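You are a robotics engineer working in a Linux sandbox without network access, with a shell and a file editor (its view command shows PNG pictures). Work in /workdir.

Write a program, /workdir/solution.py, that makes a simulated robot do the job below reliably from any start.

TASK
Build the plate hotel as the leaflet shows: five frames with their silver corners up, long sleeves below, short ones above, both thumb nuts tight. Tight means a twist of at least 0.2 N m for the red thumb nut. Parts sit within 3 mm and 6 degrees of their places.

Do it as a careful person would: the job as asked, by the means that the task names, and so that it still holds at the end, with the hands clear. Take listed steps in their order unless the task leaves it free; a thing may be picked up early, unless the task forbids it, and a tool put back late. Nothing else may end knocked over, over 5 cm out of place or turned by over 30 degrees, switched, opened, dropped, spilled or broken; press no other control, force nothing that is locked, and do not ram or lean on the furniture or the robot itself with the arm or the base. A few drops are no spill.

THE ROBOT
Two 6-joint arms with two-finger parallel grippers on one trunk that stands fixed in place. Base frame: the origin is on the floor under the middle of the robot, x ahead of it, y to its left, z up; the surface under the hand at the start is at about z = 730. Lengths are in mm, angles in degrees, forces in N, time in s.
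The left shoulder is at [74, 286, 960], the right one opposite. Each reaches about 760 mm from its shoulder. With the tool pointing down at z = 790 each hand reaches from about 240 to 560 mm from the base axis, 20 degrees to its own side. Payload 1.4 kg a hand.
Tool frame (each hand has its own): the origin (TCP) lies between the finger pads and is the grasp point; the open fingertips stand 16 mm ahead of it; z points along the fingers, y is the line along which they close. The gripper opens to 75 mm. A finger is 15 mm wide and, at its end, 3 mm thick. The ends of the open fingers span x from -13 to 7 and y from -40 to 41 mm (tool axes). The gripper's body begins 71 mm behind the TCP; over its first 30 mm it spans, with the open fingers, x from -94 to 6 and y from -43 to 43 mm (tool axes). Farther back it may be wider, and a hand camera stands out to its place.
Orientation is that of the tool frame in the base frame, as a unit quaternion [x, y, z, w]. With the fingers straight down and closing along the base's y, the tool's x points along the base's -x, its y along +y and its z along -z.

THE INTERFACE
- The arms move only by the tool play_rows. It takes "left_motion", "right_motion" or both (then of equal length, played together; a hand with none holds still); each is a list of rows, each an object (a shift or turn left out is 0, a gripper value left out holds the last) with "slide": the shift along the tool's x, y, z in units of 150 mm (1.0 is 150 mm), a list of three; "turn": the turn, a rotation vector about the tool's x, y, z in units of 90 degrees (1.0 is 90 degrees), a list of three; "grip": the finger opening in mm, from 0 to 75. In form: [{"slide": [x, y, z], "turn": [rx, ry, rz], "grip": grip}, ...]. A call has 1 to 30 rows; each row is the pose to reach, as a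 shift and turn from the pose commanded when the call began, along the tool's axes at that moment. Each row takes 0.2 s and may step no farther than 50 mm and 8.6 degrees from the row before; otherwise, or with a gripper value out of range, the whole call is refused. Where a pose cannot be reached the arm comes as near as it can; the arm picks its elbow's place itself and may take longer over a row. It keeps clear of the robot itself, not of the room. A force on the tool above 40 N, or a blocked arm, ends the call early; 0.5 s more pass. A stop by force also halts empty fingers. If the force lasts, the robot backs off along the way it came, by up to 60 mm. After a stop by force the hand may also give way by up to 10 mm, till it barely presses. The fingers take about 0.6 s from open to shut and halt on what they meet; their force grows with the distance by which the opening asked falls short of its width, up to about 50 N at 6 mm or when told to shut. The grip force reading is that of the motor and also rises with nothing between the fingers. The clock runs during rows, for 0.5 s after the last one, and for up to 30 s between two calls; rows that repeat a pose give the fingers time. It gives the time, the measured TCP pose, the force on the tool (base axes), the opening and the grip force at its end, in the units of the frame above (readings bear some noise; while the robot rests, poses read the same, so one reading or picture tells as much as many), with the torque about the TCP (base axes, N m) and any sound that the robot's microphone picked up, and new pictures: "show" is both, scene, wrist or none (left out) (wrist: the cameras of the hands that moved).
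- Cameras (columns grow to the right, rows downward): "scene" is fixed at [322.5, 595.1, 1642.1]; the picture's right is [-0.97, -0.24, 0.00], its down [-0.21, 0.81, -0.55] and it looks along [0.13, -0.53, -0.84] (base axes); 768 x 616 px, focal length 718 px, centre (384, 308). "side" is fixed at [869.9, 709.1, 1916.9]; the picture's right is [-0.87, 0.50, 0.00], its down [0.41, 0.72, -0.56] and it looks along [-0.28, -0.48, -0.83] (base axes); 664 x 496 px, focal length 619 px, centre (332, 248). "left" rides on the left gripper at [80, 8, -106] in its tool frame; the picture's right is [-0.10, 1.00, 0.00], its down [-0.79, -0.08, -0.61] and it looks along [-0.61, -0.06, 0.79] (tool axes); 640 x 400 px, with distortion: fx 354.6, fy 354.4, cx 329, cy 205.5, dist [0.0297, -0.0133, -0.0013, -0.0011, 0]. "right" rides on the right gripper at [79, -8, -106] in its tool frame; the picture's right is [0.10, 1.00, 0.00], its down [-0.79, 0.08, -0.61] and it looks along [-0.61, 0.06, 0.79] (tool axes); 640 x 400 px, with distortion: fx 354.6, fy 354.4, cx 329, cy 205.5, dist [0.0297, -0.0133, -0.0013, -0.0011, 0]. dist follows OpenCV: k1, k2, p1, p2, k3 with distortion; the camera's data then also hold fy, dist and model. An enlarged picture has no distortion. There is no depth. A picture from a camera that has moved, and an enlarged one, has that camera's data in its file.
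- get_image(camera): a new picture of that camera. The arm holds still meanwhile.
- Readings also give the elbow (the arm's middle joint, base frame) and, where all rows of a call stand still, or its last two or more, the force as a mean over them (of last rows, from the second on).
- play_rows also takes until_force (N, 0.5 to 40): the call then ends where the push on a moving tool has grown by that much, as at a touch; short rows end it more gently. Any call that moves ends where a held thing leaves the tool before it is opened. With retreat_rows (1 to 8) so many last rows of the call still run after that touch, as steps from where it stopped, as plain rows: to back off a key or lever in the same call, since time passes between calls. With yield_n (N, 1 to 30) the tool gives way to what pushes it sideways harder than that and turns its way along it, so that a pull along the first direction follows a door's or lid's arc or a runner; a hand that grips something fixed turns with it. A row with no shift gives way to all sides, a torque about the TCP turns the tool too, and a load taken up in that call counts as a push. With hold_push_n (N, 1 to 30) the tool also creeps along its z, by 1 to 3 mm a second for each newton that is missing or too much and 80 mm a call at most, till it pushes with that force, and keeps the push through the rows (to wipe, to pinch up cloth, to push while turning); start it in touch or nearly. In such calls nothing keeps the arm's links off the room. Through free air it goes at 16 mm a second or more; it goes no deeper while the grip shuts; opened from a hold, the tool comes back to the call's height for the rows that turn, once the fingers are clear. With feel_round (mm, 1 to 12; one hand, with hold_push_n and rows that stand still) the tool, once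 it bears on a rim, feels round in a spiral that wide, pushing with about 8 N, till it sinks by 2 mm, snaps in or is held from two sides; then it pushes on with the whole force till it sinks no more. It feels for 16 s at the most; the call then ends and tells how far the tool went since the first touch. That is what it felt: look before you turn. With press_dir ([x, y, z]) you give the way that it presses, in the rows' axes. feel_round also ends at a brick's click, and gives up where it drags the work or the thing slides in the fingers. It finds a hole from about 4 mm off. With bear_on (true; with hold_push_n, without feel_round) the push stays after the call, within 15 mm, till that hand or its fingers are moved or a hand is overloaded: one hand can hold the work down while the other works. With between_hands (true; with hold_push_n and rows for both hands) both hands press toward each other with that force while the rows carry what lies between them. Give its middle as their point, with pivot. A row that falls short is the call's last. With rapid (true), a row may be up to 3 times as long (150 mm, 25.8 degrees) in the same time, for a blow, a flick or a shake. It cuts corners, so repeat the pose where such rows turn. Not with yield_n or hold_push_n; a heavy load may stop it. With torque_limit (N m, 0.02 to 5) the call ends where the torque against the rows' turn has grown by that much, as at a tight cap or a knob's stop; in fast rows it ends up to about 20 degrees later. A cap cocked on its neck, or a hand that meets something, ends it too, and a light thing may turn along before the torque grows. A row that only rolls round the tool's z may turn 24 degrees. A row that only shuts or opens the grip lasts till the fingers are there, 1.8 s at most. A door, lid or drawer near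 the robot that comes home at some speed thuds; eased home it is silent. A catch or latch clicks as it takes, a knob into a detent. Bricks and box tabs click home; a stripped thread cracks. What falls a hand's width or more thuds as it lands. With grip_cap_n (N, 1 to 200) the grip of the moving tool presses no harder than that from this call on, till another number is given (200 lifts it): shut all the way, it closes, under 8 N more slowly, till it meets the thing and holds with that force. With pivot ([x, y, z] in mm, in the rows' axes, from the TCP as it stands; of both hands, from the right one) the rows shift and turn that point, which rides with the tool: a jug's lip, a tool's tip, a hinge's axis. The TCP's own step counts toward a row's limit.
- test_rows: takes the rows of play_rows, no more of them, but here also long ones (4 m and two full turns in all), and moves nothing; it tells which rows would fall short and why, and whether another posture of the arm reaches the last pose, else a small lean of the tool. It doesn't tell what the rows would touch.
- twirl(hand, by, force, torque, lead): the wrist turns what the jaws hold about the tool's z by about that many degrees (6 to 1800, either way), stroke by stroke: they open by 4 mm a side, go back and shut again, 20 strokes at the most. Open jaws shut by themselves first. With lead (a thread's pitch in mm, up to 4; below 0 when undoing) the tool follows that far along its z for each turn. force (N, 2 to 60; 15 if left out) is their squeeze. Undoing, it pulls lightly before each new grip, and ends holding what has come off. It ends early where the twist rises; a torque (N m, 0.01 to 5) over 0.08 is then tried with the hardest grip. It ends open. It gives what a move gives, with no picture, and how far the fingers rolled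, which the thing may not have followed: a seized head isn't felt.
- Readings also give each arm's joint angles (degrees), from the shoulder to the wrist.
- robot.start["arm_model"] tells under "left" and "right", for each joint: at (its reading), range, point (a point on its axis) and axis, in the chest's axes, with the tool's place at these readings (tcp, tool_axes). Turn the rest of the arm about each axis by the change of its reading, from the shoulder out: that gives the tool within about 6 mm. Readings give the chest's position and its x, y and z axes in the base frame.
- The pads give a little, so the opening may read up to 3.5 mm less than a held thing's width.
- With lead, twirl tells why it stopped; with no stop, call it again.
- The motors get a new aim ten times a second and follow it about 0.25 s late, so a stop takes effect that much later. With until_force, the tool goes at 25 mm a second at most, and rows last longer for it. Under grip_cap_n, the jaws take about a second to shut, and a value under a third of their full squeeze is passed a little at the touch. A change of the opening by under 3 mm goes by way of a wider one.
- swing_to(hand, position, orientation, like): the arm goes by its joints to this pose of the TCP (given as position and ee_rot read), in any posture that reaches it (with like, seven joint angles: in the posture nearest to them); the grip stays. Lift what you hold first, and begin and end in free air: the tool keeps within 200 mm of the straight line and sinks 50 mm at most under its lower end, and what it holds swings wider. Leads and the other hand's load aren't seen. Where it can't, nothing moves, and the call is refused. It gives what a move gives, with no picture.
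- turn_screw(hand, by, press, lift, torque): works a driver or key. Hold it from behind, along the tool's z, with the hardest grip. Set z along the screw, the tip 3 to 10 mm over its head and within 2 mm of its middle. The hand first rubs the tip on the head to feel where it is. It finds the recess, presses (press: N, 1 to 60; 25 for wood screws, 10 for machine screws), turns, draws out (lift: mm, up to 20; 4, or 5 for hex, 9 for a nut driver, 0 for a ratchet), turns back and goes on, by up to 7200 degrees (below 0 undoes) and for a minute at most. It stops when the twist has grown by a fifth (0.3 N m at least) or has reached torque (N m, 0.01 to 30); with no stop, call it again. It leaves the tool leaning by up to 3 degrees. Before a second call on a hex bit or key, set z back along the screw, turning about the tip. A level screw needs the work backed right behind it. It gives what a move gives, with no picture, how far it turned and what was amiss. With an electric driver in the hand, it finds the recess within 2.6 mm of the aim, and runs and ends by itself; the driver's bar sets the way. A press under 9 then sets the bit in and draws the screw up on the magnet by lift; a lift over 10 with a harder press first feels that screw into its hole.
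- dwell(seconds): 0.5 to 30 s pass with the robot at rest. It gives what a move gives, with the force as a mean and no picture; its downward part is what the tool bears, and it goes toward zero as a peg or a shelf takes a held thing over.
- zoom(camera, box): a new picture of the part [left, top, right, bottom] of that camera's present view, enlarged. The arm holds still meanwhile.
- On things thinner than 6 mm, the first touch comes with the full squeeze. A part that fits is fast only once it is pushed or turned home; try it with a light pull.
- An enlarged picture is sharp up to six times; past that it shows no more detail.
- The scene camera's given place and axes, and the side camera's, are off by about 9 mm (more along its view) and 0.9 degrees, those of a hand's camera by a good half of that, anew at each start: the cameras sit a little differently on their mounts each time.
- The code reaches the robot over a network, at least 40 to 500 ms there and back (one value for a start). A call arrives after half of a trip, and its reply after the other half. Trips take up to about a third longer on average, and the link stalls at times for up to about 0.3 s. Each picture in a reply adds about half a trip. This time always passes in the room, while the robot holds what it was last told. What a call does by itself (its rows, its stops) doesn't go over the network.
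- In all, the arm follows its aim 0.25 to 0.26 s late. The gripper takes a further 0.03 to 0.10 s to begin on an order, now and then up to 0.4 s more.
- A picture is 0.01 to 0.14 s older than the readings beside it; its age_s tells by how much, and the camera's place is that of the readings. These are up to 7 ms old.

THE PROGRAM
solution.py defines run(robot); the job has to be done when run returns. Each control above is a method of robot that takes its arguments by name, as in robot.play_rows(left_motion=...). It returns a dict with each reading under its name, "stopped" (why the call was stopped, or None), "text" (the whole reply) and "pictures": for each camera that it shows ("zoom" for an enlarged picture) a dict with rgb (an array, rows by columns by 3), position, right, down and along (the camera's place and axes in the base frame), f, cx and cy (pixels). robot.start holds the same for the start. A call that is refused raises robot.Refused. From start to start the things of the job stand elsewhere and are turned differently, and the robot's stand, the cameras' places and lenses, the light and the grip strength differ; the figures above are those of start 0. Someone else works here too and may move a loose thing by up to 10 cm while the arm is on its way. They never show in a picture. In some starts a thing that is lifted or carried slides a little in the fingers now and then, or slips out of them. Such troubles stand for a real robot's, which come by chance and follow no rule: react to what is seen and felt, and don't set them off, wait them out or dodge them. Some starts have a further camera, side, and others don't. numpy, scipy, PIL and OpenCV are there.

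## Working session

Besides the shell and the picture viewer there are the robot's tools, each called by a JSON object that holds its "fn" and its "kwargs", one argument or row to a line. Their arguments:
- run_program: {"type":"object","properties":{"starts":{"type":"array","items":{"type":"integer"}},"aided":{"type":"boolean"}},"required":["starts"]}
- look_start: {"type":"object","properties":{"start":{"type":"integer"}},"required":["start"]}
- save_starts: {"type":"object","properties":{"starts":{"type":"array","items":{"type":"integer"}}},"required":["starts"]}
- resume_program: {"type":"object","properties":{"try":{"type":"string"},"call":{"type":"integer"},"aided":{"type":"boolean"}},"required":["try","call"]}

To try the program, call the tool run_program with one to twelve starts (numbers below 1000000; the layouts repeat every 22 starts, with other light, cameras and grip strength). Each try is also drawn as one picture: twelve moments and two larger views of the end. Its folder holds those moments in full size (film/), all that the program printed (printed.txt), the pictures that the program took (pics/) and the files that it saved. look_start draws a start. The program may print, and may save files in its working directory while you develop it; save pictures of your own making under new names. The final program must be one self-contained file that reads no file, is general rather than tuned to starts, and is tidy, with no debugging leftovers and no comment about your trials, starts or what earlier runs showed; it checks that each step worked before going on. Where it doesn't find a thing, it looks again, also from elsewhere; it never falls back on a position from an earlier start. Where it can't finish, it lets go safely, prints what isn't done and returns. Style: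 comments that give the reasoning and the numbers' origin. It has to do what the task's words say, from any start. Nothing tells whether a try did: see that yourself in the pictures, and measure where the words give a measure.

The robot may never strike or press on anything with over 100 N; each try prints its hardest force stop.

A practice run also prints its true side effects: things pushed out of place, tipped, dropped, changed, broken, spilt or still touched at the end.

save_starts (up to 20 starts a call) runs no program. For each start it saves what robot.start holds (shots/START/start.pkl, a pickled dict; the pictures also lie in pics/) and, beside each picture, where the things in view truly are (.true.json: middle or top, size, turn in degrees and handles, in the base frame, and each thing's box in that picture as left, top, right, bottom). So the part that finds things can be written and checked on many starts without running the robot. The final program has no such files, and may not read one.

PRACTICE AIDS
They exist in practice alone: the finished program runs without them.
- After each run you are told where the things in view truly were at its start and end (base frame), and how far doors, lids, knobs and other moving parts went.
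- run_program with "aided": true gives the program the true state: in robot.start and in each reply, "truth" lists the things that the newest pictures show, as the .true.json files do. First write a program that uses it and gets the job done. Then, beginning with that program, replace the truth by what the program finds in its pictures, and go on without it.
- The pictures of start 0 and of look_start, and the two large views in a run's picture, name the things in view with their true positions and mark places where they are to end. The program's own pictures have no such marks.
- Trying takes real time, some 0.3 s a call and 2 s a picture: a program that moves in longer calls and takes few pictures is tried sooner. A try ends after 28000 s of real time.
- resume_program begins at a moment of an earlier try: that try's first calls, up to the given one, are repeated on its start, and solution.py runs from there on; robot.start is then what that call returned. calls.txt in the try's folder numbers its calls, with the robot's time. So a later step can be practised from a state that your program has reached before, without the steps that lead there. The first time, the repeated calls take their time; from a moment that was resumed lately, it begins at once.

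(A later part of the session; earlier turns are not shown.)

```bash
cd /workdir/dev; cat m7.py
```

```text
# ---------------------------------------------------------------- the job

# The leaflet's order, from the base up.
ORDER = ['frame', 'long', 'long'] * 2 + ['frame', 'short', 'short'] * 2 + ['frame', 'nut', 'nut']
NAMES = {'plate': 'peg plate', 'base': 'base', 'frame': 'frame', 'long': 'long sleeve', 'short': 'short sleeve',
         'nut': 'thumb nut'}
# In kg, from how far the arms sag under them.
MASS = {'frame': .25, 'long': .02, 'short': .01, 'nut': .01}
# The force in N with which each hand has to pull for the base to slide, from how far the arms lag.
DRAG = 4.5
# The rods' pitch in mm, and how high a nut's foot is when its thread first bites; both were measured on the kit.
THREAD, BITE = 1.25, ROD_TOP - 5
# The twist in N m at which a nut counts as tight: the 0.2 that is asked for, and the reading's noise on top.
TIGHT = .28
# So many steps may pass without a part being fitted; a mishap counts four.
PATIENCE = 32
# Pad place, azimuth and tilt for the left hand: out of the other's way, and places to look over the table from.
PARKED = (320, 320, 1070), 0, 20
LOOKOUTS = [((400, 250, 900), 10, 5), ((420, 200, 1010), -35, 10), ((380, 330, 860), 25, 15),
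            ((280, 170, 980), -60, -5), ((500, 300, 960), 0, 15), ((300, 380, 930), 50, -10),
            ((560, 200, 930), -60, 25), ((290, 200, 880), -85, 5)]


class Job(Rig):
    """The steps of the job.  Each checks its outcome, and raises a Mishap where that isn't as planned."""

    def __init__(self, robot):
        super().__init__(robot)
        if hasattr(self, 'tight'): return  # DEV
        self.tight, self.hold, self.searched, self.turns = set(), None, False, list(SIGN)

    # -- looking

    def survey(self, camera, view=None):
        """Bring the belief up to date with a camera's picture.  Gives the parts that it showed."""
        view = view or self.look(camera)
        if camera in SIGN and self.world.held(camera) is None:
            self.world.see_fingers(view)
        seen = self.world.survey(view)
        show(self, view)  # DEV
        return seen

    def posture(self, side, place):
        """The joint angles for one of the named places, mirrored for the right hand."""
        (x, y, z), azimuth, tilt = place
        return ik(side, tool([x, y * SIGN[side], z], azimuth * SIGN[side] * DEG, tilt * DEG))[0]

    def park(self, *sides):
        for side in sides:
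            self.travel(side, self.posture(side, PARKED))

    def look_from(self, side, place):
        """Look over the table from a lookout, if that is free."""
        q = self.posture(side, place)
        if self.world.clearance(balls(side, q[None], 75), arm=OTHER[side])[0] > 25:
            self.travel(side, q, grip=75)
            self.survey(side)

    def get_ready(self):
        """Find the parts.  Seeing the same ones from several postures also shows how each arm's readings err."""
        world = self.world
        if world.parts: return resumed(self)  # DEV
        for side in SIGN:
            world.see_fingers(self.views[side])
        for camera in sorted(self.views, key=lambda name: name in SIGN):
            world.survey(self.views[camera])
            show(self, self.views[camera])  # DEV
        self.park(*SIGN)
        for side in SIGN:
            for place in LOOKOUTS[:4]:
                self.look_from(side, place)
            self.park(side)
        for camera in self.views:
            self.survey(camera)

    def inspect(self, camera, points):
        """A close picture, from a hand, of some points at the hotel."""
        world = self.world
        self.travel(camera, world.viewpoint(camera, points, world.joints(OTHER[camera])), grip=75)
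        world.loosen(world.base(), 1, 0, .5)
        view = self.look(camera)
        world.see(view, world.base())
        return view

    def find_on_rod(self, part, side, foot):
        """Look for a part on a side's rod with its foot about so high.  Gives the height found, or None if lost."""
        world = self.world
        world.put(part, world.seat(part.kind, side, foot), (.4, 1.5, .2, .3), world.base())
        for camera in (OTHER[side], side):
            view = self.inspect(camera, apply(world.where(part), part.shape.marks))
            before = world.x.copy(), world.P.copy()
            seen, height = world.see(view, part, .55).taken, world.where(part)[2, 3] - TABLE
            show(self, view, 'confirm')  # DEV
            say('  found at', height, foot, seen)  # DEV
            # The bare base looks much like a frame that lies 7 mm or more too low.
            if seen and abs(height - foot) < 4.5:
                return height
            world.x, world.P = before
            world.distrust(camera)
        world.lose(part)
        return None

    def find_on_tip(self, part, side):
        """Look for a part that has come to rest on a side's rod tip.  It counts as loose, to be fetched off.

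        A frame may also hang with one hole on its rod, where that jams: 5 to 10 degrees down."""
        world = self.world
        perch = lambda lean: world.seat(part.kind, side, ROD_TOP - 2 - SPAN * abs(lean)) @ pose(R=about(1, lean))
        for camera in (OTHER[side], side):
            view = self.inspect(camera, apply(perch(0), part.shape.marks))
            for lean in (0, -4, 4, -8, 8):
                world.put(part, perch(lean * DEG * (part.kind == 'frame')), (3, 2.5, 1.5, 2))
                if world.see(view, part, .7).taken:
                    show(self, view, 'tip')  # DEV
                    say('  perched', untwist(inv(perch(0)) @ world.where(part)))  # DEV
                    return
            show(self, view, 'tip')  # DEV
            world.forget(part)

    def search(self, kind):
        """Look for what is missing: at the rods, where a part may have slipped on, then all over the table."""
        world = self.world
        if kind in world.fallen:
            # What made the part fall may have pushed the base, too.
            world.base().votes = 1
            for side in SIGN:
                self.look_from(side, LOOKOUTS[1])
            for side in world.due()[:1 if kind == 'frame' else 2]:
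                if kind in world.missing():
                    self.find_on_rod(Part(kind), side, BITE if kind == 'nut' else world.top(side))
                if kind in world.missing():
                    self.find_on_tip(Part(kind), side)
        for place, side in product(LOOKOUTS, SIGN):
            if world.missing():
                self.look_from(side, place)
            for camera in set(self.views) - set(SIGN) if world.missing() else ():
                self.survey(camera)
        self.searched = True

    # -- taking and setting down

    def pinch(self, hold):
        """Shut a hand on a part, after a last look from just above.  Gives the tool pose that it was to have."""
        world, part, side, grasp, self.hold = self.world, hold.part, hold.side, hold.grasp, hold
        say('take', part.kind, side, hold.stance[:3, 3], 'cost', hold.cost, 'tilt', np.arccos(-(hold.stance @ grasp.coming)[2, 2]) / DEG, 'width', grasp.width, 'pitch', pitch_of(hold.stance), grasp.use, grasp.opening)  # DEV
        self.park(OTHER[side])
        self.travel(side, ik(side, shifted(hold.pose, HOVER * UP))[0], grip=grasp.opening)
        world.loosen(part, 3, .3, 3, .3)
        view = self.look(side)
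        if part not in self.survey(side, view):
            world.disbelieve(part)
            raise Mishap('the %s is not where it was' % NAMES[part.kind])
        if part.kind in ('frame', 'nut') and world.turned_over(view, part):
            raise Mishap('the %s lies the other way up' % NAMES[part.kind])
        stance = min(world.stances(part, side), key=lambda T: norm(norm((T - hold.stance)[:3, :3])))
        if norm(stance[:3, 3] - hold.stance[:3, 3]) > 12 or abs(stance - hold.stance)[:3, :3].max() > .2:
            raise Mishap('the %s has been moved' % NAMES[part.kind])
        hold.stance, T = stance, stance @ grasp.coming
        hold.pose = T
        self.go(side, shifted(T, 9 * UP), 20)
        self.go(side, T, 5)
        # A finger that touches a standing sleeve 4 mm before the other would tip it over; a frame just slides.
        weights = np.diag([.4, .4, .75] if part.kind == 'frame' else [.6, .85, .7]) @ about(2, -yaw_of(T))
        if self.trim(side, T, [PAD], 1.2, 4, weights) > 3.5:
            raise Mishap('the fingers do not get round the %s' % NAMES[part.kind])
        # To tow a frame, the pads needn't lie flat on it.
        if not (self.shut([side], grasp.width) or grasp.use == 'tow' and self.arms[side].opening > 12):
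            say('  shut', self.arms[side].opening)  # DEV
            part.votes = 1
            raise Mishap('the fingers missed the %s' % NAMES[part.kind])
        say('  shut', self.arms[side].opening, self.reply[side + '_gripper_force'])  # DEV
        return T

    def take(self, hold):
        """Pick a part up, and measure how it sits in the hand."""
        world, part, side, grasp, T = self.world, hold.part, hold.side, hold.grasp, self.pinch(hold)
        # The fingers centre the part between them; along their pads it stays where it stood.
        off = (apply(inv(world.where(side)), apply(T, PAD)) - PAD) * [1, 0, 1]
        world.put(part, world.where(side) @ pose(off) @ inv(grasp.held), self.unsure(part, 1), side)
        self.arms[side].load = MASS[part.kind] * GRAVITY, part.rest[:3, 3]
        self.go(side, shifted(T, 15 * UP), 8)
        self.rise(side, HOVER - 15, 20)
        self.check_hold(side, grasp.width)

    def tow(self, hold):
        """Slide a frame nearer that lies too far off to be lifted."""
        T, shift = self.pinch(hold), self.world.towing(hold)
        say('tow', shift)  # DEV
        self.go(hold.side, shifted(T, shift + UP), 8, free=False)
        self.grip([hold.side], hold.grasp.opening)
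        self.world.put(hold.part, shifted(hold.stance, shift), (8, .1, 8, .05))
        self.rise(hold.side, HOVER, 18)
        self.survey(hold.side)

    @staticmethod
    def unsure(part, times):
        """Doubt about a held part's pose.  A frame is held by one end, so a small turn moves its middle."""
        return np.array([2.5, 2.5, 1.5, 2] if part.kind == 'frame' else [1.2, 1.2, 2, 2]) * times

    def check_hold(self, side, width):
        """Look at a held part.  It may have slid, so the search is wider than the doubt about it."""
        world, part = self.world, self.world.held(side)
        view = self.look(side)
        world.loosen(part, *self.unsure(part, .5))
        if self.grips(side, width) and not world.see(view, part).taken:
            world.loosen(part, *self.unsure(part, 3))
            if not world.see(view, part).taken:
                show(self, view)  # DEV
                raise Mishap('the %s is not seen in the hand' % NAMES[part.kind])
        show(self, view)  # DEV
        if not self.grips(side, width):
            raise Mishap('the %s has slipped out' % NAMES[part.kind])
        return view

    def placing(self, side, T):
        """The tool pose that has the held part at T."""
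        return T @ inv(self.world.where(self.world.held(side))) @ self.world.where(side)

    def let_go(self, side, opening, T, doubt, holder=None):
        """Open a hand; what it held is expected to come to rest at T."""
        part = self.world.held(side)
        self.arms[side].load = NO_LOAD
        self.grip([side], opening)
        self.world.put(part, T, doubt, holder)

    def set_down(self, side, T, opening):
        """Put the held part at T.  If it is among the rods it first goes straight up, over their tips."""
        world = self.world
        skin = spread(world.held(side).shape.skin, world.where(world.held(side))[None])
        low = TABLE + ROD_TOP + 15 - skin[..., 2].min()
        if low > 0 and gap(skin, TOWER, world.where(world.base()))[0] < 1:
            self.rise(side, low, 12)
        self.travel(side, ik(side, self.placing(side, shifted(T, HOVER * UP)))[0])
        self.go(side, self.placing(side, shifted(T, 7 * UP)), 18)
        self.go(side, self.placing(side, shifted(T, -1.5 * UP)), 3, free=False)
        self.let_go(side, opening, T, (4, .3, 4, .3))
        self.rise(side, HOVER, 18)
        self.survey(side)

    def fetch(self, part, sides, keep):
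        """Put a part where it is out of the way and easy to take; what hinders that goes first."""
        world = self.world
        for _ in range(3):
            holds = world.fetching(part)
            if not holds or not holds[0].blockers:
                break
            part, sides, keep = holds[0].blockers[0], SIGN, keep + [(Cloud(holds[0].cloud), np.eye(4))]
        if holds and holds[0].grasp.use == 'tow' and not holds[0].blockers:
            return self.tow(holds[0])
        holds = [hold for hold in holds if hold.grasp.use != 'tow']
        # A nut that has fallen over is first stood up, by quarter turns, for whichever hand.
        sides = SIGN if part.kind == 'nut' and world.where(part)[2, 2] < .7 else sides
        for pitch in (0, 90, 270):
            tried = set()
            for hold in holds:
                fresh = (hold.side, hold.grasp) not in tried and len(tried) < 8
                if fresh and not hold.blockers and hold.can_rest(pitch):
                    tried.add((hold.side, hold.grasp))
                    T = world.spot(hold, pitch, sides, keep)
                    if T is not None:
                        say('fetch to', T[:3, 3], yaw_of(T) / DEG, pitch)  # DEV
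                        self.take(hold)
                        hold.stance = T
                        return self.set_down(hold.side, T, hold.grasp.opening)
        # It may have been seen wrongly, so it is looked for anew; or the base may leave more room elsewhere.
        world.forget(part)
        world.failed_sites.append(world.site)
        raise Mishap('a %s cannot be fetched' % NAMES[part.kind])

    def drag(self, way, hauls):
        """Slide the base to its working place by its rods.  At over 2 kg it is too heavy to lift at full reach."""
        world, base = self.world, self.world.base()
        say('drag', way[0, :3, 3], yaw_of(way[0]) / DEG, way[-1, :3, 3], yaw_of(way[-1]) / DEG, [(h.pad, round(h.tilt / DEG), round(h.aside / DEG)) for h in hauls])  # DEV
        for haul in hauls:
            self.travel(haul.side, ik(haul.side, haul.poses(way[0], 45))[0], grip=40)
            world.loosen(base, 2, 0, 1)
            self.survey(haul.side)
        now = world.where(world.base())
        if abs(now - way[0])[:3, 3].max() > 8 or abs(wrap(yaw_of(now) - yaw_of(way[0]))) > .1:
            raise Mishap('the base has been moved')
        self.together({haul.side: haul.poses(now[None]) for haul in hauls}, 12)
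        if not self.shut(SIGN, 2 * ROD_RADIUS, 30):
            raise Mishap('the fingers missed a rod')
        # The arms are soft, so each is led by the force that its rod takes, and each leg starts from where they got to.
        for goal in way[[2, 4, 6, 8, 8]]:
< truncated lines 288-337 >
...has missed stops on a tip, or 3 mm lower on the thread's shoulder.  A nut drops only 5 mm in all.
        wanted, enough = (4, 2.7) if part.kind == 'nut' else (6.5, 6)
        self.sink(side, off()[:, 2].max() + (7 if part.kind == 'nut' else 11))
        for hole in np.resize(holes, (2 * len(holes), 3)):
            say('   sank', off().ravel(), self.arms[side].lag() / DEG)  # DEV
            if off()[:, 2].max() > -wanted and norm(off()[:, :2]).max() < 5:
                self.jiggle(side, apply(inv(world.where(side)) @ world.where(part), hole))
        say('  sunk', off().ravel(), self.arms[side].lag() / DEG)  # DEV
        return off()[:, 2].max() < -enough and norm(off()[:, :2]).max() < 7

    def thread(self, side, grasp):
        """Put the held part on its rod, or a frame on both, and follow it down as far as the hand can."""
        world, part, other = self.world, self.world.held(side), OTHER[side]
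        kind, holes = part.kind, np.array([(SPAN, 0, 0), (-SPAN, 0, 0)] if part.kind == 'frame' else [(0., 0, 0)])
        held = lambda: inv(world.where(part)) @ world.where(side)
        cost, azimuth = world.threading(kind, side, held(), grasp.width)
        if cost == np.inf:
            raise Mishap('the %s sits badly in the hand' % NAMES[kind])
        at = lambda foot: world.seat(kind, side, foot, azimuth) @ held()
        tips = lambda: apply(world.seat(kind, side, ROD_TOP, azimuth), holes)
        points = np.concatenate([tips() + h * UP for h in (-30, -10, 8)] + [
            apply(world.seat(kind, side, ROD_TOP + 7, azimuth), part.shape.marks)])

        def lined_up():
            """Measure and trim in turn.  The chamfers catch a rod from 2.5 mm off; the trim may use half of that."""
            for _ in range(4):
                if not self.measure_at_rod(side, grasp.width, points):
                    return False
                before = apply(world.where(part), holes)
                left = self.trim(side, at(ROD_TOP + 7), apply(inv(held()), holes), .8, 4, np.diag([1, 1, .2]))
                say('  left', left, 'moved', norm(apply(world.where(part), holes) - before).max())  # DEV
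                if left < 1.3 and norm(apply(world.where(part), holes) - before).max() < 6:
                    break
            return left < 2.5

        self.travel(side, ik(side, at(ROD_TOP + 24))[0])
        for _ in range(4):
            self.travel(other, world.viewpoint(other, points, ik(side, at(ROD_TOP + 7))[0]), grip=75)
            self.go(side, at(ROD_TOP + 8), 8)
            if lined_up() and self.drop_on(side, holes, tips()):
                break
            self.rise(side, 18 + (tips() - apply(world.where(part), holes))[:, 2].max(), 8)
            self.take_charge(side)
            world.distrust(other)
        else:
            raise Mishap('the %s does not go on its rod' % NAMES[kind])
        opening, grip, seat = grasp.width + 14, held(), world.top(side)
        if kind == 'nut':
            # A first turn, with a light push, starts the thread, so that the nut can't wobble when it is let go.
            turned = np.clip(world.stroke(side, grip)[1], azimuth - 60 * DEG, azimuth)
            self.park(other)
            self.shut([side], grasp.width, 20)
            self.turn(side, grip, BITE - 2, azimuth, turned, free=False)
            self.let_go(side, opening, world.seat(kind, side, BITE), (.4, 1.5, .2, .3), world.base())
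            self.turn(side, grip, BITE, turned, azimuth)
            return self.rise(side, 25, 15)
        foot = world.depth(side, grip, kind, azimuth, opening)
        self.go(side, at(foot), 12, free=False)
        say('  down to', foot, 'seat', seat, world.where(part)[2, 3] - TABLE, self.arms[side].strain() / DEG)  # DEV
        self.let_go(side, opening, world.seat(kind, side, seat), (.4, .3, .2, .3), world.base())
        self.go(side, world.seat(kind, side, ROD_TOP + 12, azimuth) @ grip, 20, free=False)
        if self.find_on_rod(part, side, seat) is None:
            raise Mishap('the %s is not seen on its seat' % NAMES[kind])

    # -- the nuts

    def turn(self, side, held, foot, a, b, **options):
        """Swing a hand round its rod from one azimuth to another, as if it held a nut with its foot so high."""
        path = ik(side, self.world.seat('nut', side, foot, np.linspace(a, b, 25)) @ held)[0]
        self.follow({side: paced(side, path, 30.)}, **options)

    def screw(self, nut, side):
        """Turn a nut down stroke by stroke, till the twist on it is high enough.

        twirl would need the tool upright over the rod, which is out of reach."""
        world, seat, width = self.world, self.world.top(side) - nut.shape.height, 2 * nut.shape.radius
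        # A steeper hand grips the nut better, a flatter one has longer strokes.
        held = max((holding((3, 0, 14.5), 0, tilt * DEG) for tilt in (22, 30, 38, 46, 52)),
                   key=lambda held: np.ptp(world.stroke(side, held)) - 1.6 * np.arccos(-held[2, 2]))
        first, last = world.stroke(side, held)
        if first - last < 30 * DEG:
            raise Mishap('the %s hand has no room to turn its nut' % side)
        here = middle = (first + last) / 2
        foot = max(world.where(nut)[2, 3] - TABLE, seat)
        say('screw', side, first / DEG, last / DEG, foot, np.arccos(-held[2, 2]) / DEG)  # DEV

        def hover():
            self.park(OTHER[side])
            self.travel(side, ik(side, world.seat('nut', side, foot + 28, middle) @ held)[0], grip=width + 15)

        hover()
        world.loosen(world.base(), 1, 0, .5)
        view = self.look(side)
        self.survey(side, view)
        if not world.see(view, nut).taken:
            if self.find_on_rod(nut, side, foot) is None:
                raise Mishap('the thumb nut is not on its rod')
            hover()
        show(self, view, 'nut')  # DEV
        foot = max(world.where(nut)[2, 3] - TABLE, seat)
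        self.go(side, world.seat('nut', side, foot, middle) @ held, 10)

        def swing(azimuth, **options):
            """Turn the hand to an azimuth.  Gives the torque about the rod that is read there."""
            nonlocal here
            self.turn(side, held, foot, here, azimuth, **options)
            here = azimuth
            return self.reply[side + '_wrist_torque'][2]

        def stroke(azimuths, squeeze, limit):
            """Grip, turn piece by piece till the twist passes the limit, and let go.

            Gives the last twist, and whether the pads slid."""
            nonlocal foot
            swing(azimuths[0])
            goal = world.seat('nut', side, foot, here) @ held
            say('  pad off', apply(held @ inv(goal) @ world.where(side), PAD) - apply(held, PAD), 'room', ik(side, goal)[1])  # DEV
            if norm(apply(world.where(side), PAD) - apply(goal, PAD)) > 4:
                self.go(side, goal, 5)
            if not self.shut([side], width, squeeze):
                raise Mishap('the fingers missed the thumb nut')
            axis = lambda: (world.where(side) @ inv(held))[:2, 3]
            gripped = axis()
            for azimuth in azimuths[1:]:
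                twist = swing(azimuth, free=False) - zero
                # Pads that slide round a fast nut roll the hand aside, and off the nut after some 10 mm.
                slid = norm(axis() - gripped) > 5.5
                say('  turned', foot, azimuth / DEG, self.arms[side].opening, self.reply[side + '_gripper_force'], axis() - gripped, untwist(inv(world.seat('nut', side, foot, here)) @ world.where(side) @ inv(held))[:3], 'twist', twist, zero, nut_truth(self, side) if len(azimuths) > 2 else '')  # DEV
                if twist > limit or slid:
                    break
            # The pads give and creep, so the nut follows only nine tenths of a stroke.
            foot = max(foot - .9 * THREAD * (azimuths[0] - here) / (2 * np.pi), seat)
            world.put(nut, world.seat('nut', side, foot), (.3, 1, 0, .3), world.base())
            self.grip([side], width + 15)
            return twist, slid

        # Once the nut is down the twist grows by 0.007 N m a degree, so it is read every 30 degrees, at last every 10.
        long = np.linspace(first, last, 2 + int((first - last) / (30.1 * DEG)))
        short = middle + np.linspace(15, -15, 4) * DEG
        # The joints' friction shows in the torque that is read, so a stroke with open fingers gives its zero.
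        zero = np.mean([swing(azimuth) for azimuth in short][1:])
        # Long strokes with a light grip run the nut down, short firm ones tighten it.
        # The pads slip at 0.012 N m for each newton, so the thread can't be stripped.
        # Two firm strokes in a row have to pass TIGHT, so that one stray reading doesn't end the work.
        resisted, confirmed = False, 0
        for _ in range(12 + int(3 * np.pi * (foot + 1 - seat) / THREAD / (first - last))):
            twist, slid = stroke(short, 40, TIGHT) if resisted else stroke(long, 20, TIGHT / 2)
            confirmed = (confirmed + 1) * (resisted and twist > TIGHT)
            resisted = slid or twist > TIGHT / 2
            if confirmed == 2:
                break
        else:
            raise Mishap('the thumb nut does not get tight')
        swing(middle)
        self.rise(side, 30, 15)
        found = self.find_on_rod(nut, side, seat)
        if found is None or found > seat + 2.5:
            raise Mishap('the thumb nut is not seen down on the frame')
        self.tight.add(side)

    # -- the whole

    def step(self):
        """Do the next thing: search, tighten a nut, make room, move the base, fetch a part or fit one."""
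        world, self.hold = self.world, None
        self.survey('scene')
        for arm in self.arms.values():
            # Rows are shifts from the last command, so an error in that would stay; each step starts afresh.
            arm.astray = True
        kind = ORDER[min(len(world.stack()), len(ORDER) - 1)]
        if world.missing() and not self.searched:
            return self.search(kind)
        world.wary = False
        for side in set(SIGN) - self.tight:
            for part in world.threaded(side):
                if part.kind == 'nut':
                    return self.screw(part, side)
        for needed in (*SINGLE, kind):
            if not world.loose(needed):
                raise Mishap('no %s is to be found' % NAMES[needed])
        way, hauls, chores = world.station()
        keep = [(YARD, T) for T in (way[::2] if hauls else way[:1])]
        if chores:
            return self.fetch(chores[0], SIGN, keep)
        if hauls:
            return self.drag(way, hauls)
        best = {(part, side): world.best_hold(part, side) for part in world.loose(kind) for side in SIGN}
        # Of parts that come in pairs, each arm takes first what the other could not use.
        worth = lambda part, side: (min(best[part, side][0], 200) + norm(world.middle(part) - root(side)) / 50
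                                    - (kind != 'frame') * min(best[part, OTHER[side]][0], 200) / 3)
        part, side = min(product(world.loose(kind), world.due()), key=lambda pair: worth(*pair))
        hold = best[part, side][1]
        if hold is None:
            return self.fetch(part, [side], keep)
        if hold.blockers:
            return self.fetch(hold.blockers[0], SIGN, keep + [(Cloud(hold.cloud), np.eye(4))])
        self.take(hold)
        self.thread(side, hold.grasp)

    def recover(self):
        """Get both hands free and empty: a part that is still held goes back to where it was taken."""
        world = self.world
        for side, arm in self.arms.items():
            if world.held(side) and arm.opening < 9:
                world.lose(world.held(side))
            if not world.held(side):
                arm.load = NO_LOAD
            self.take_charge(side)
            if not world.held(side) and arm.opening < 50:
                self.grip([side], arm.opening + 18)
        for side, arm in self.arms.items():
            if world.held(side):
                self.park(OTHER[side])
                self.set_down(side, self.hold.stance, arm.opening + 18)
        # One arm may be in the other's way, so they take turns at going first.
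        self.turns.reverse()
        self.park(*self.turns)

    def attempt(self, action):
        """Whether an action went without a mishap.  Whatever went wrong, the hands are still to be brought clear."""
        try:
            action()
            return True
        except Exception as mishap:
            if not isinstance(mishap, (Mishap, self.robot.Refused)): import traceback; say('CRASH', traceback.format_exc())  # DEV
            print('At %.0f s: %s.' % (self.reply['t'], mishap))
            say('MISHAP', mishap)  # DEV
            self.world.failed_holds += [self.hold] if self.hold and action == self.step else []
            self.searched = False
            return False

    def lower(self, side):
        """Bring what a hand holds straight down till it rests on something."""
        world = self.world
        part = world.held(side)
        height = apply(world.where(part), part.shape.skin)[:, 2].min() - TABLE
        self.go(side, shifted(world.where(side), -height * UP), 10, free=False, until_force=15)

    def build(self):
        """Step on till both nuts are tight or patience runs out, then leave the hands empty and clear."""
        world = self.world
        progress = lambda: len(world.stack()) + len(self.tight)
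        fine, patience = self.attempt(self.get_ready), PATIENCE
        while len(self.tight) < 2 and patience > 0:
            keep_state(self, fine)  # DEV
            before = progress()
            fine = self.attempt(self.step if fine else self.recover)
            patience -= 1 if fine else 4
            if progress() > before:
                patience, world.failed_views, world.failed_sites, world.mirages = PATIENCE, [], [], []
        if not self.attempt(self.recover):
            for side in SIGN:
                if world.held(side):
                    self.attempt(lambda: self.lower(side))
                    self.attempt(lambda: self.grip([side], 75))
                    world.lose(world.held(side))
            self.attempt(self.recover)

    def report(self):
        """Print what isn't done."""
        undone = ['%s (part %d of %d) not fitted' % (NAMES[kind], i + 1, len(ORDER))
                  for i, kind in enumerate(ORDER) if i >= len(self.world.stack())]
        undone += ['%s thumb nut not tight' % side for side in SIGN if side not in self.tight]
        if undone:
            print('Not done: %s.' % '; '.join(undone))
        else:
            print('The plate hotel is built and both thumb nuts are tight.')


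def run(robot):
    job = Job(counted(robot)); hooked(job)  # DEV
    try:  # DEV
        job.build()  # DEV
        job.report()  # DEV
    except SystemExit:  # DEV
        pass  # DEV
    finally:  # DEV
        finish(job)  # DEV
    return  # DEV
    job = Job(robot)
    job.build()
    job.report()
```

```bash
cd /workdir/dev; sed -n 230,290p m7.py; cat m5.py
```

```text
        world = self.world
        skin = spread(world.held(side).shape.skin, world.where(world.held(side))[None])
        low = TABLE + ROD_TOP + 15 - skin[..., 2].min()
        if low > 0 and gap(skin, TOWER, world.where(world.base()))[0] < 1:
            self.rise(side, low, 12)
        self.travel(side, ik(side, self.placing(side, shifted(T, HOVER * UP)))[0])
        self.go(side, self.placing(side, shifted(T, 7 * UP)), 18)
        self.go(side, self.placing(side, shifted(T, -1.5 * UP)), 3, free=False)
        self.let_go(side, opening, T, (4, .3, 4, .3))
        self.rise(side, HOVER, 18)
        self.survey(side)

    def fetch(self, part, sides, keep):
        """Put a part where it is out of the way and easy to take; what hinders that goes first."""
        world = self.world
        for _ in range(3):
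            holds = world.fetching(part)
            if not holds or not holds[0].blockers:
                break
            part, sides, keep = holds[0].blockers[0], SIGN, keep + [(Cloud(holds[0].cloud), np.eye(4))]
        if holds and holds[0].grasp.use == 'tow' and not holds[0].blockers:
            return self.tow(holds[0])
        holds = [hold for hold in holds if hold.grasp.use != 'tow']
        # A nut that has fallen over is first stood up, by quarter turns, for whichever hand.
        sides = SIGN if part.kind == 'nut' and world.where(part)[2, 2] < .7 else sides
        for pitch in (0, 90, 270):
            tried = set()
            for hold in holds:
                fresh = (hold.side, hold.grasp) not in tried and len(tried) < 8
                if fresh and not hold.blockers and hold.can_rest(pitch):
                    tried.add((hold.side, hold.grasp))
                    T = world.spot(hold, pitch, sides, keep)
                    if T is not None:
                        say('fetch to', T[:3, 3], yaw_of(T) / DEG, pitch)  # DEV
                        self.take(hold)
                        hold.stance = T
                        return self.set_down(hold.side, T, hold.grasp.opening)
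        # It may have been seen wrongly, so it is looked for anew; or the base may leave more room elsewhere.
        world.forget(part)
        world.failed_sites.append(world.site)
        raise Mishap('a %s cannot be fetched' % NAMES[part.kind])

    def drag(self, way, hauls):
        """Slide the base to its working place by its rods.  At over 2 kg it is too heavy to lift at full reach."""
        world, base = self.world, self.world.base()
        say('drag', way[0, :3, 3], yaw_of(way[0]) / DEG, way[-1, :3, 3], yaw_of(way[-1]) / DEG, [(h.pad, round(h.tilt / DEG), round(h.aside / DEG)) for h in hauls])  # DEV
        for haul in hauls:
            self.travel(haul.side, ik(haul.side, haul.poses(way[0], 45))[0], grip=40)
            world.loosen(base, 2, 0, 1)
            self.survey(haul.side)
        now = world.where(world.base())
        if abs(now - way[0])[:3, 3].max() > 8 or abs(wrap(yaw_of(now) - yaw_of(way[0]))) > .1:
            raise Mishap('the base has been moved')
        self.together({haul.side: haul.poses(now[None]) for haul in hauls}, 12)
        if not self.shut(SIGN, 2 * ROD_RADIUS, 30):
            raise Mishap('the fingers missed a rod')
        # The arms are soft, so each is led by the force that its rod takes, and each leg starts from where they got to.
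        for goal in way[[2, 4, 6, 8, 8]]:
            turn = wrap(yaw_of(goal) - yaw_of(now))
            moves = [((goal - now) @ haul.pad)[:3] for haul in hauls]
            if norm(moves).max() > 7:


# ---------------------------------------------------------------- finding things

# A grid over as much of the table as the arms can reach, at mid height of the flat parts; a frame's bar spans 4 cells.
CELL = 3.5
GROUND = np.stack(np.meshgrid(np.arange(170, 920, CELL), np.arange(-640, 600, CELL), TABLE + 7, indexing='ij'), -1)
GROUND = GROUND[:, :, 0]
# The peg plate lies across the table, right in front of the robot.
PLATE_AREA = (GROUND[..., 0] > 230) & (GROUND[..., 0] < 560) & (abs(GROUND[..., 1]) < 180)


@lru_cache(None)
def stencils(kind):
    """Yaws, and for each a flat part from above: weights that sum to 1 where it is dark, to -1 next to that."""
    shape, steps = SHAPES[kind], np.arange(-38, 39) * CELL
    X = np.stack(np.meshgrid(steps, steps, shape.height, indexing='ij'), -1)[:, :, 0]
    yaws, out = np.arange(84, 97, 2) * DEG if kind == 'plate' else np.arange(24) * np.pi / 24, []
    for yaw in yaws:
        d = shape.distance(X @ about(2, yaw))
        dark, light = d == 0, (d > 3) & (d < 18)
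        if kind == 'plate':
            dark = (d > 0) & (d < CELL)
            light = (d < 14) & ~dark
        out.append(np.float32(dark / dark.sum() - light / light.sum()))
    return yaws, out


def flat_guesses(view, eye, hidden, kind):
    """Poses at which the picture, laid onto the table, looks like a flat part of this kind."""
    X = apply(inv(eye), GROUND)
    uv = view.px(X)
    known = view.inside(uv) & (X[..., 2] > 50) & (sample(np.float32(hidden), uv) == 0)
    if known.sum() < 500:
        return []
    level = sample(view.mix('dark'), uv)
    level = np.uint8(np.where(known, level, np.percentile(level[known], 60)))
    if kind == 'plate':
        # It is hardly lighter than the table, but a thin dark seam runs round it.
        like = np.clip(cv2.morphologyEx(level, cv2.MORPH_BLACKHAT, np.ones((5, 5))) / (level + 1.) / .1, 0, 1)
    else:
        table = cv2.blur(cv2.dilate(cv2.medianBlur(level, 7), np.ones((41, 41))), (41, 41))
        like = np.clip((.75 - level / (table + 1.)) / .25, 0, 1) - .5
    yaws, masks = stencils(kind)
    scores = np.array([cv2.filter2D(np.float32(like * known), -1, mask) for mask in masks])
    best = scores.max(0)
    likely = (best > .25) & PLATE_AREA if kind == 'plate' else best > .55
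    peaks = sorted(np.argwhere(likely & (best == cv2.dilate(best, np.ones((17, 17))))), key=lambda p: -best[tuple(p)])
    return [flat(*GROUND[i, j, :2], yaws[scores[:, i, j].argmax()]) for i, j in peaks[:6]]


def blobs(view, colour):
    """Convex outlines of the patches of a colour."""
    patches = cv2.findContours(view.patches(colour), cv2.RETR_EXTERNAL, cv2.CHAIN_APPROX_NONE)[0]
    return [np.float32(cv2.convexHull(p)[:, 0]) for p in patches if cv2.contourArea(p) > 25]


def barrel_guesses(view, eye, hidden, kind, floor):
    """Resting poses that explain the patches of a small part's colour."""
    shape, found = SHAPES[kind], []
    # A sleeve is alike at both ends; a nut may also lie the other way round, or on its head.
    ring, hull = about(2, np.arange(24) * 15 * DEG), np.concatenate(shape.hulls)
    turns = np.r_[[np.eye(3)], ring[:12] @ about(1, np.pi / 2)]
    turns = np.r_[turns, turns @ about(0, np.pi)] if kind == 'nut' else turns
    for blob in blobs(view, shape.colour):
        moments = cv2.moments(blob)
        middle = np.array([moments['m10'], moments['m01']]) / moments['m00']
        ray, options = eye[:3, :3] @ view.ray(middle), []
        if ray[2] > -.2 or hidden[int(middle[1]), int(middle[0])] or not view.inside(blob, 2).all():
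            continue
        # A nut can also rest on the rims of its boss and head, at 43 degrees, but only a close view tells that.
        for R in np.r_[turns, ring @ about(1, 43 * DEG)] if kind == 'nut' and moments['m00'] > 1000 else turns:
            rise = ((shape.height / 2 * UP - hull) @ R[2]).max()
            at = lambda z: eye[:3, 3] + ray * (z + rise - eye[2, 3]) / ray[2]
            T = pose(at(floor(at(TABLE + 3))) - shape.height / 2 * R[:, 2], R)
            drawn = cv2.convexHull(np.float32(view.px(apply(inv(eye) @ T, hull))))
            common = cv2.intersectConvexConvex(drawn, blob)[0]
            options.append((common / (cv2.contourArea(drawn) + moments['m00'] - common), T))
        # Most parts stand, so standing wins a near tie; the smaller the patch, the less its shape tells.
        overlap, T = max(options, key=lambda o: o[0] + (o[1][2, 2] > .9) * (.02 + 1.5 / np.sqrt(moments['m00'])))
        if overlap > .58:
            found.append(T)
    return found


# What the leaflet lists.
KIT = {'base': 1, 'frame': 5, 'long': 4, 'short': 4, 'nut': 2}
SINGLE = ('plate', 'base')


class World(Belief):
    """The belief, kept in step with what pictures show: parts turn up, move and vanish.

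    A part gains a vote, up to two, with each picture that shows it, loses one with each that should and doesn't,
    and is forgotten at none."""

    def __init__(self, arms):
        super().__init__(arms)
        self.fallen, self.wary, self.mirages = set(), False, []

    def middle(self, part):
        return apply(self.where(part), [0, 0, part.shape.height / 2])

    def lose(self, part):
        """Note that a part has fallen, so that it may lie anywhere and anyhow."""
        self.forget(part)
        self.fallen.add(part.kind)
        self.wary = True

    def disbelieve(self, part):
        """Forget a part that a close look didn't show.

        From afar, a nut on a rod passes for one on the table behind it, so the camera that found the part
        isn't believed again about that place."""
        self.forget(part)
        self.mirages.append((self.middle(part), part.finder))

    def missing(self):
        """The kinds of which fewer are known than there should be."""
        return [kind for kind, count in {'plate': 1, **KIT}.items() if sum(p.kind == kind for p in self.parts) < count]

    def room(self):
        """The peg plate's place, by which the table and all around it are known; None till it is found."""
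        plates = [self.where(plate) for plate in self.loose('plate')]
        return flat(*plates[0][:2, 3], wrap(yaw_of(plates[0]) + np.pi / 2, np.pi)) if plates else None

    def on_table(self, p, margin=0.):
        """The table as measured from the peg plate, less the corner in which the leaflet stands."""
        x, y, _ = np.moveaxis(apply(inv(self.room()), p), -1, 0)
        return (x > margin - 125) & (abs(y) < 490 - margin) & (x < np.where(y > -130 - margin, 335, 500) - margin)

    def floor(self, p):
        """Height of what lies under a point: the table, or the top of a flat thing."""
        return max([TABLE] + [TABLE + part.shape.height for part in self.loose(*SINGLE)
                              if (abs(apply(inv(self.where(part)), p)[:2]) < part.shape.bounds[:2, 1]).all()])

    def survey(self, view):
        """Measure all parts in a view, and look for new ones.  Gives the parts that it showed."""
        eye, seen = self.where(view), []
        # Large near parts go first: they set the camera's pose right for the small ones.
        for part in sorted(self.parts, key=lambda p: (p.shape.colour != 'dark', norm(self.middle(p) - eye[:3, 3]))):
            if part.holder is None or part.holder in SIGN:
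                fit = self.see(view, part)
                if fit.taken or fit.share > .35 and self.trace_down(view, part):
                    seen.append(part)
                    part.votes = min(part.votes + 1, 2)
                elif fit.share > .6 and seen and part.holder is None:
                    part.votes = max(part.votes - 1, 0)
        for kind in ('plate', *KIT):
            if kind not in SINGLE or not any(p in seen or p.votes == 2 for p in self.loose(kind)):
                seen += self.discover(view, kind, seen)
        self.parts = [p for p in self.parts if p.votes > 0 or p.kind in SINGLE]
        return seen

    def trace_down(self, view, part):
        """Whether a loose part is seen near where it was believed to be: a flat one may have been pushed,
        a small one may lean on an edge.

        Seen at under 22 degrees, dark parts run into each other, and a wide search would take one edge for another."""
        line, small = self.where(view)[:3, 3] - self.where(part)[:3, 3], isinstance(part.shape, Barrel)
        if part.holder is not None or part.kind == 'plate' or not small and line[2] < np.sin(22 * DEG) * norm(line):
            return False
        before = self.P.copy()
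        self.loosen(part, *((3, 2, 3, 12) if small else (12, .5, 7, .05)))
        seen = self.see(view, part, .75).taken
        self.P = self.P if seen else before
        return seen

    def discover(self, view, kind, seen):
        """Add the parts of a kind that a view shows besides those seen; each replaces what was thought to be there."""
        eye, found, small = self.where(view), [], isinstance(SHAPES[kind], Barrel)
        known = [p for p in self.parts if p.kind != 'plate' and (p in seen or p.holder is not None)]
        hidden = np.isfinite(self.depths(view, [p for p in known if p.shape.colour == SHAPES[kind].colour]))
        # A part that has fallen may have come to rest on another, higher and aslant.
        up, tilt = (6, 10 if small else 4) if kind in self.fallen else (1.5, 1.5) if small else (.1, .05)

        def replaced(old, T):
            if old in known + found or old.kind in SINGLE:
                return old.kind == kind and kind in SINGLE
            return isinstance(old.shape, Barrel) == small and norm(self.middle(old) - T[:3, 3]) < (20 if small else 70)

        sight = view, eye, hidden, kind
        for T in barrel_guesses(*sight, self.floor) if small else flat_guesses(*sight):
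            if self.room() is not None and not self.on_table(T[:3, 3], -25):
                continue
            if any(norm(T[:3, 3] - place) < 35 and norm(eye[:3, 3] - finder) < 40 for place, finder in self.mirages):
                continue
            part, before = Part(kind, eye[:3, 3]), self.parts
            self.parts = [old for old in before if not replaced(old, T)]
            self.put(part, T, (40, up, 10, tilt))
            if not self.see(view, part, .72, self.doubt(part, 4, max(up, 1), 4, max(tilt, 1))).taken:
                self.parts = before
            elif kind in SINGLE:
                self.restack(part)
                return [part]
            else:
                found.append(part)
        return found

    def restack(self, base):
        """What was stacked on a base that has been found anew goes with it, each part on the rod that it was on."""
        for part in self.stack() if base.kind == 'base' else ():
            if self.where(base)[:3, 0] @ self.where(part.holder)[:3, 0] < 0:
                part.rest = pose(R=about(2, np.pi)) @ part.rest
            part.holder = base

    def stack(self):
        """The parts on the rods, from the base up."""
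        return [p for p in self.parts if isinstance(p.holder, Part)]

    def turned_over(self, view, part):
        """Whether a view fits a part clearly better the other way up; if so, that is believed from now on."""
        T, hidden = self.relation(view, part)[0], self.cover(view, part)
        over = pose([0, 0, part.shape.bounds[2, 1]], about(0, np.pi))
        same, other = (Fit(view, part.shape, T @ turn, self.doubt(part, 3, 1.5, 2, 1.5), hidden, True).sharp
                       for turn in (np.eye(4), over))
        say('  way up', part.kind, same, other)  # DEV
        if other > same + .06:
            self.put(part, self.where(part) @ over, (5, 2, 2, 2))
        return other > same + .06
```

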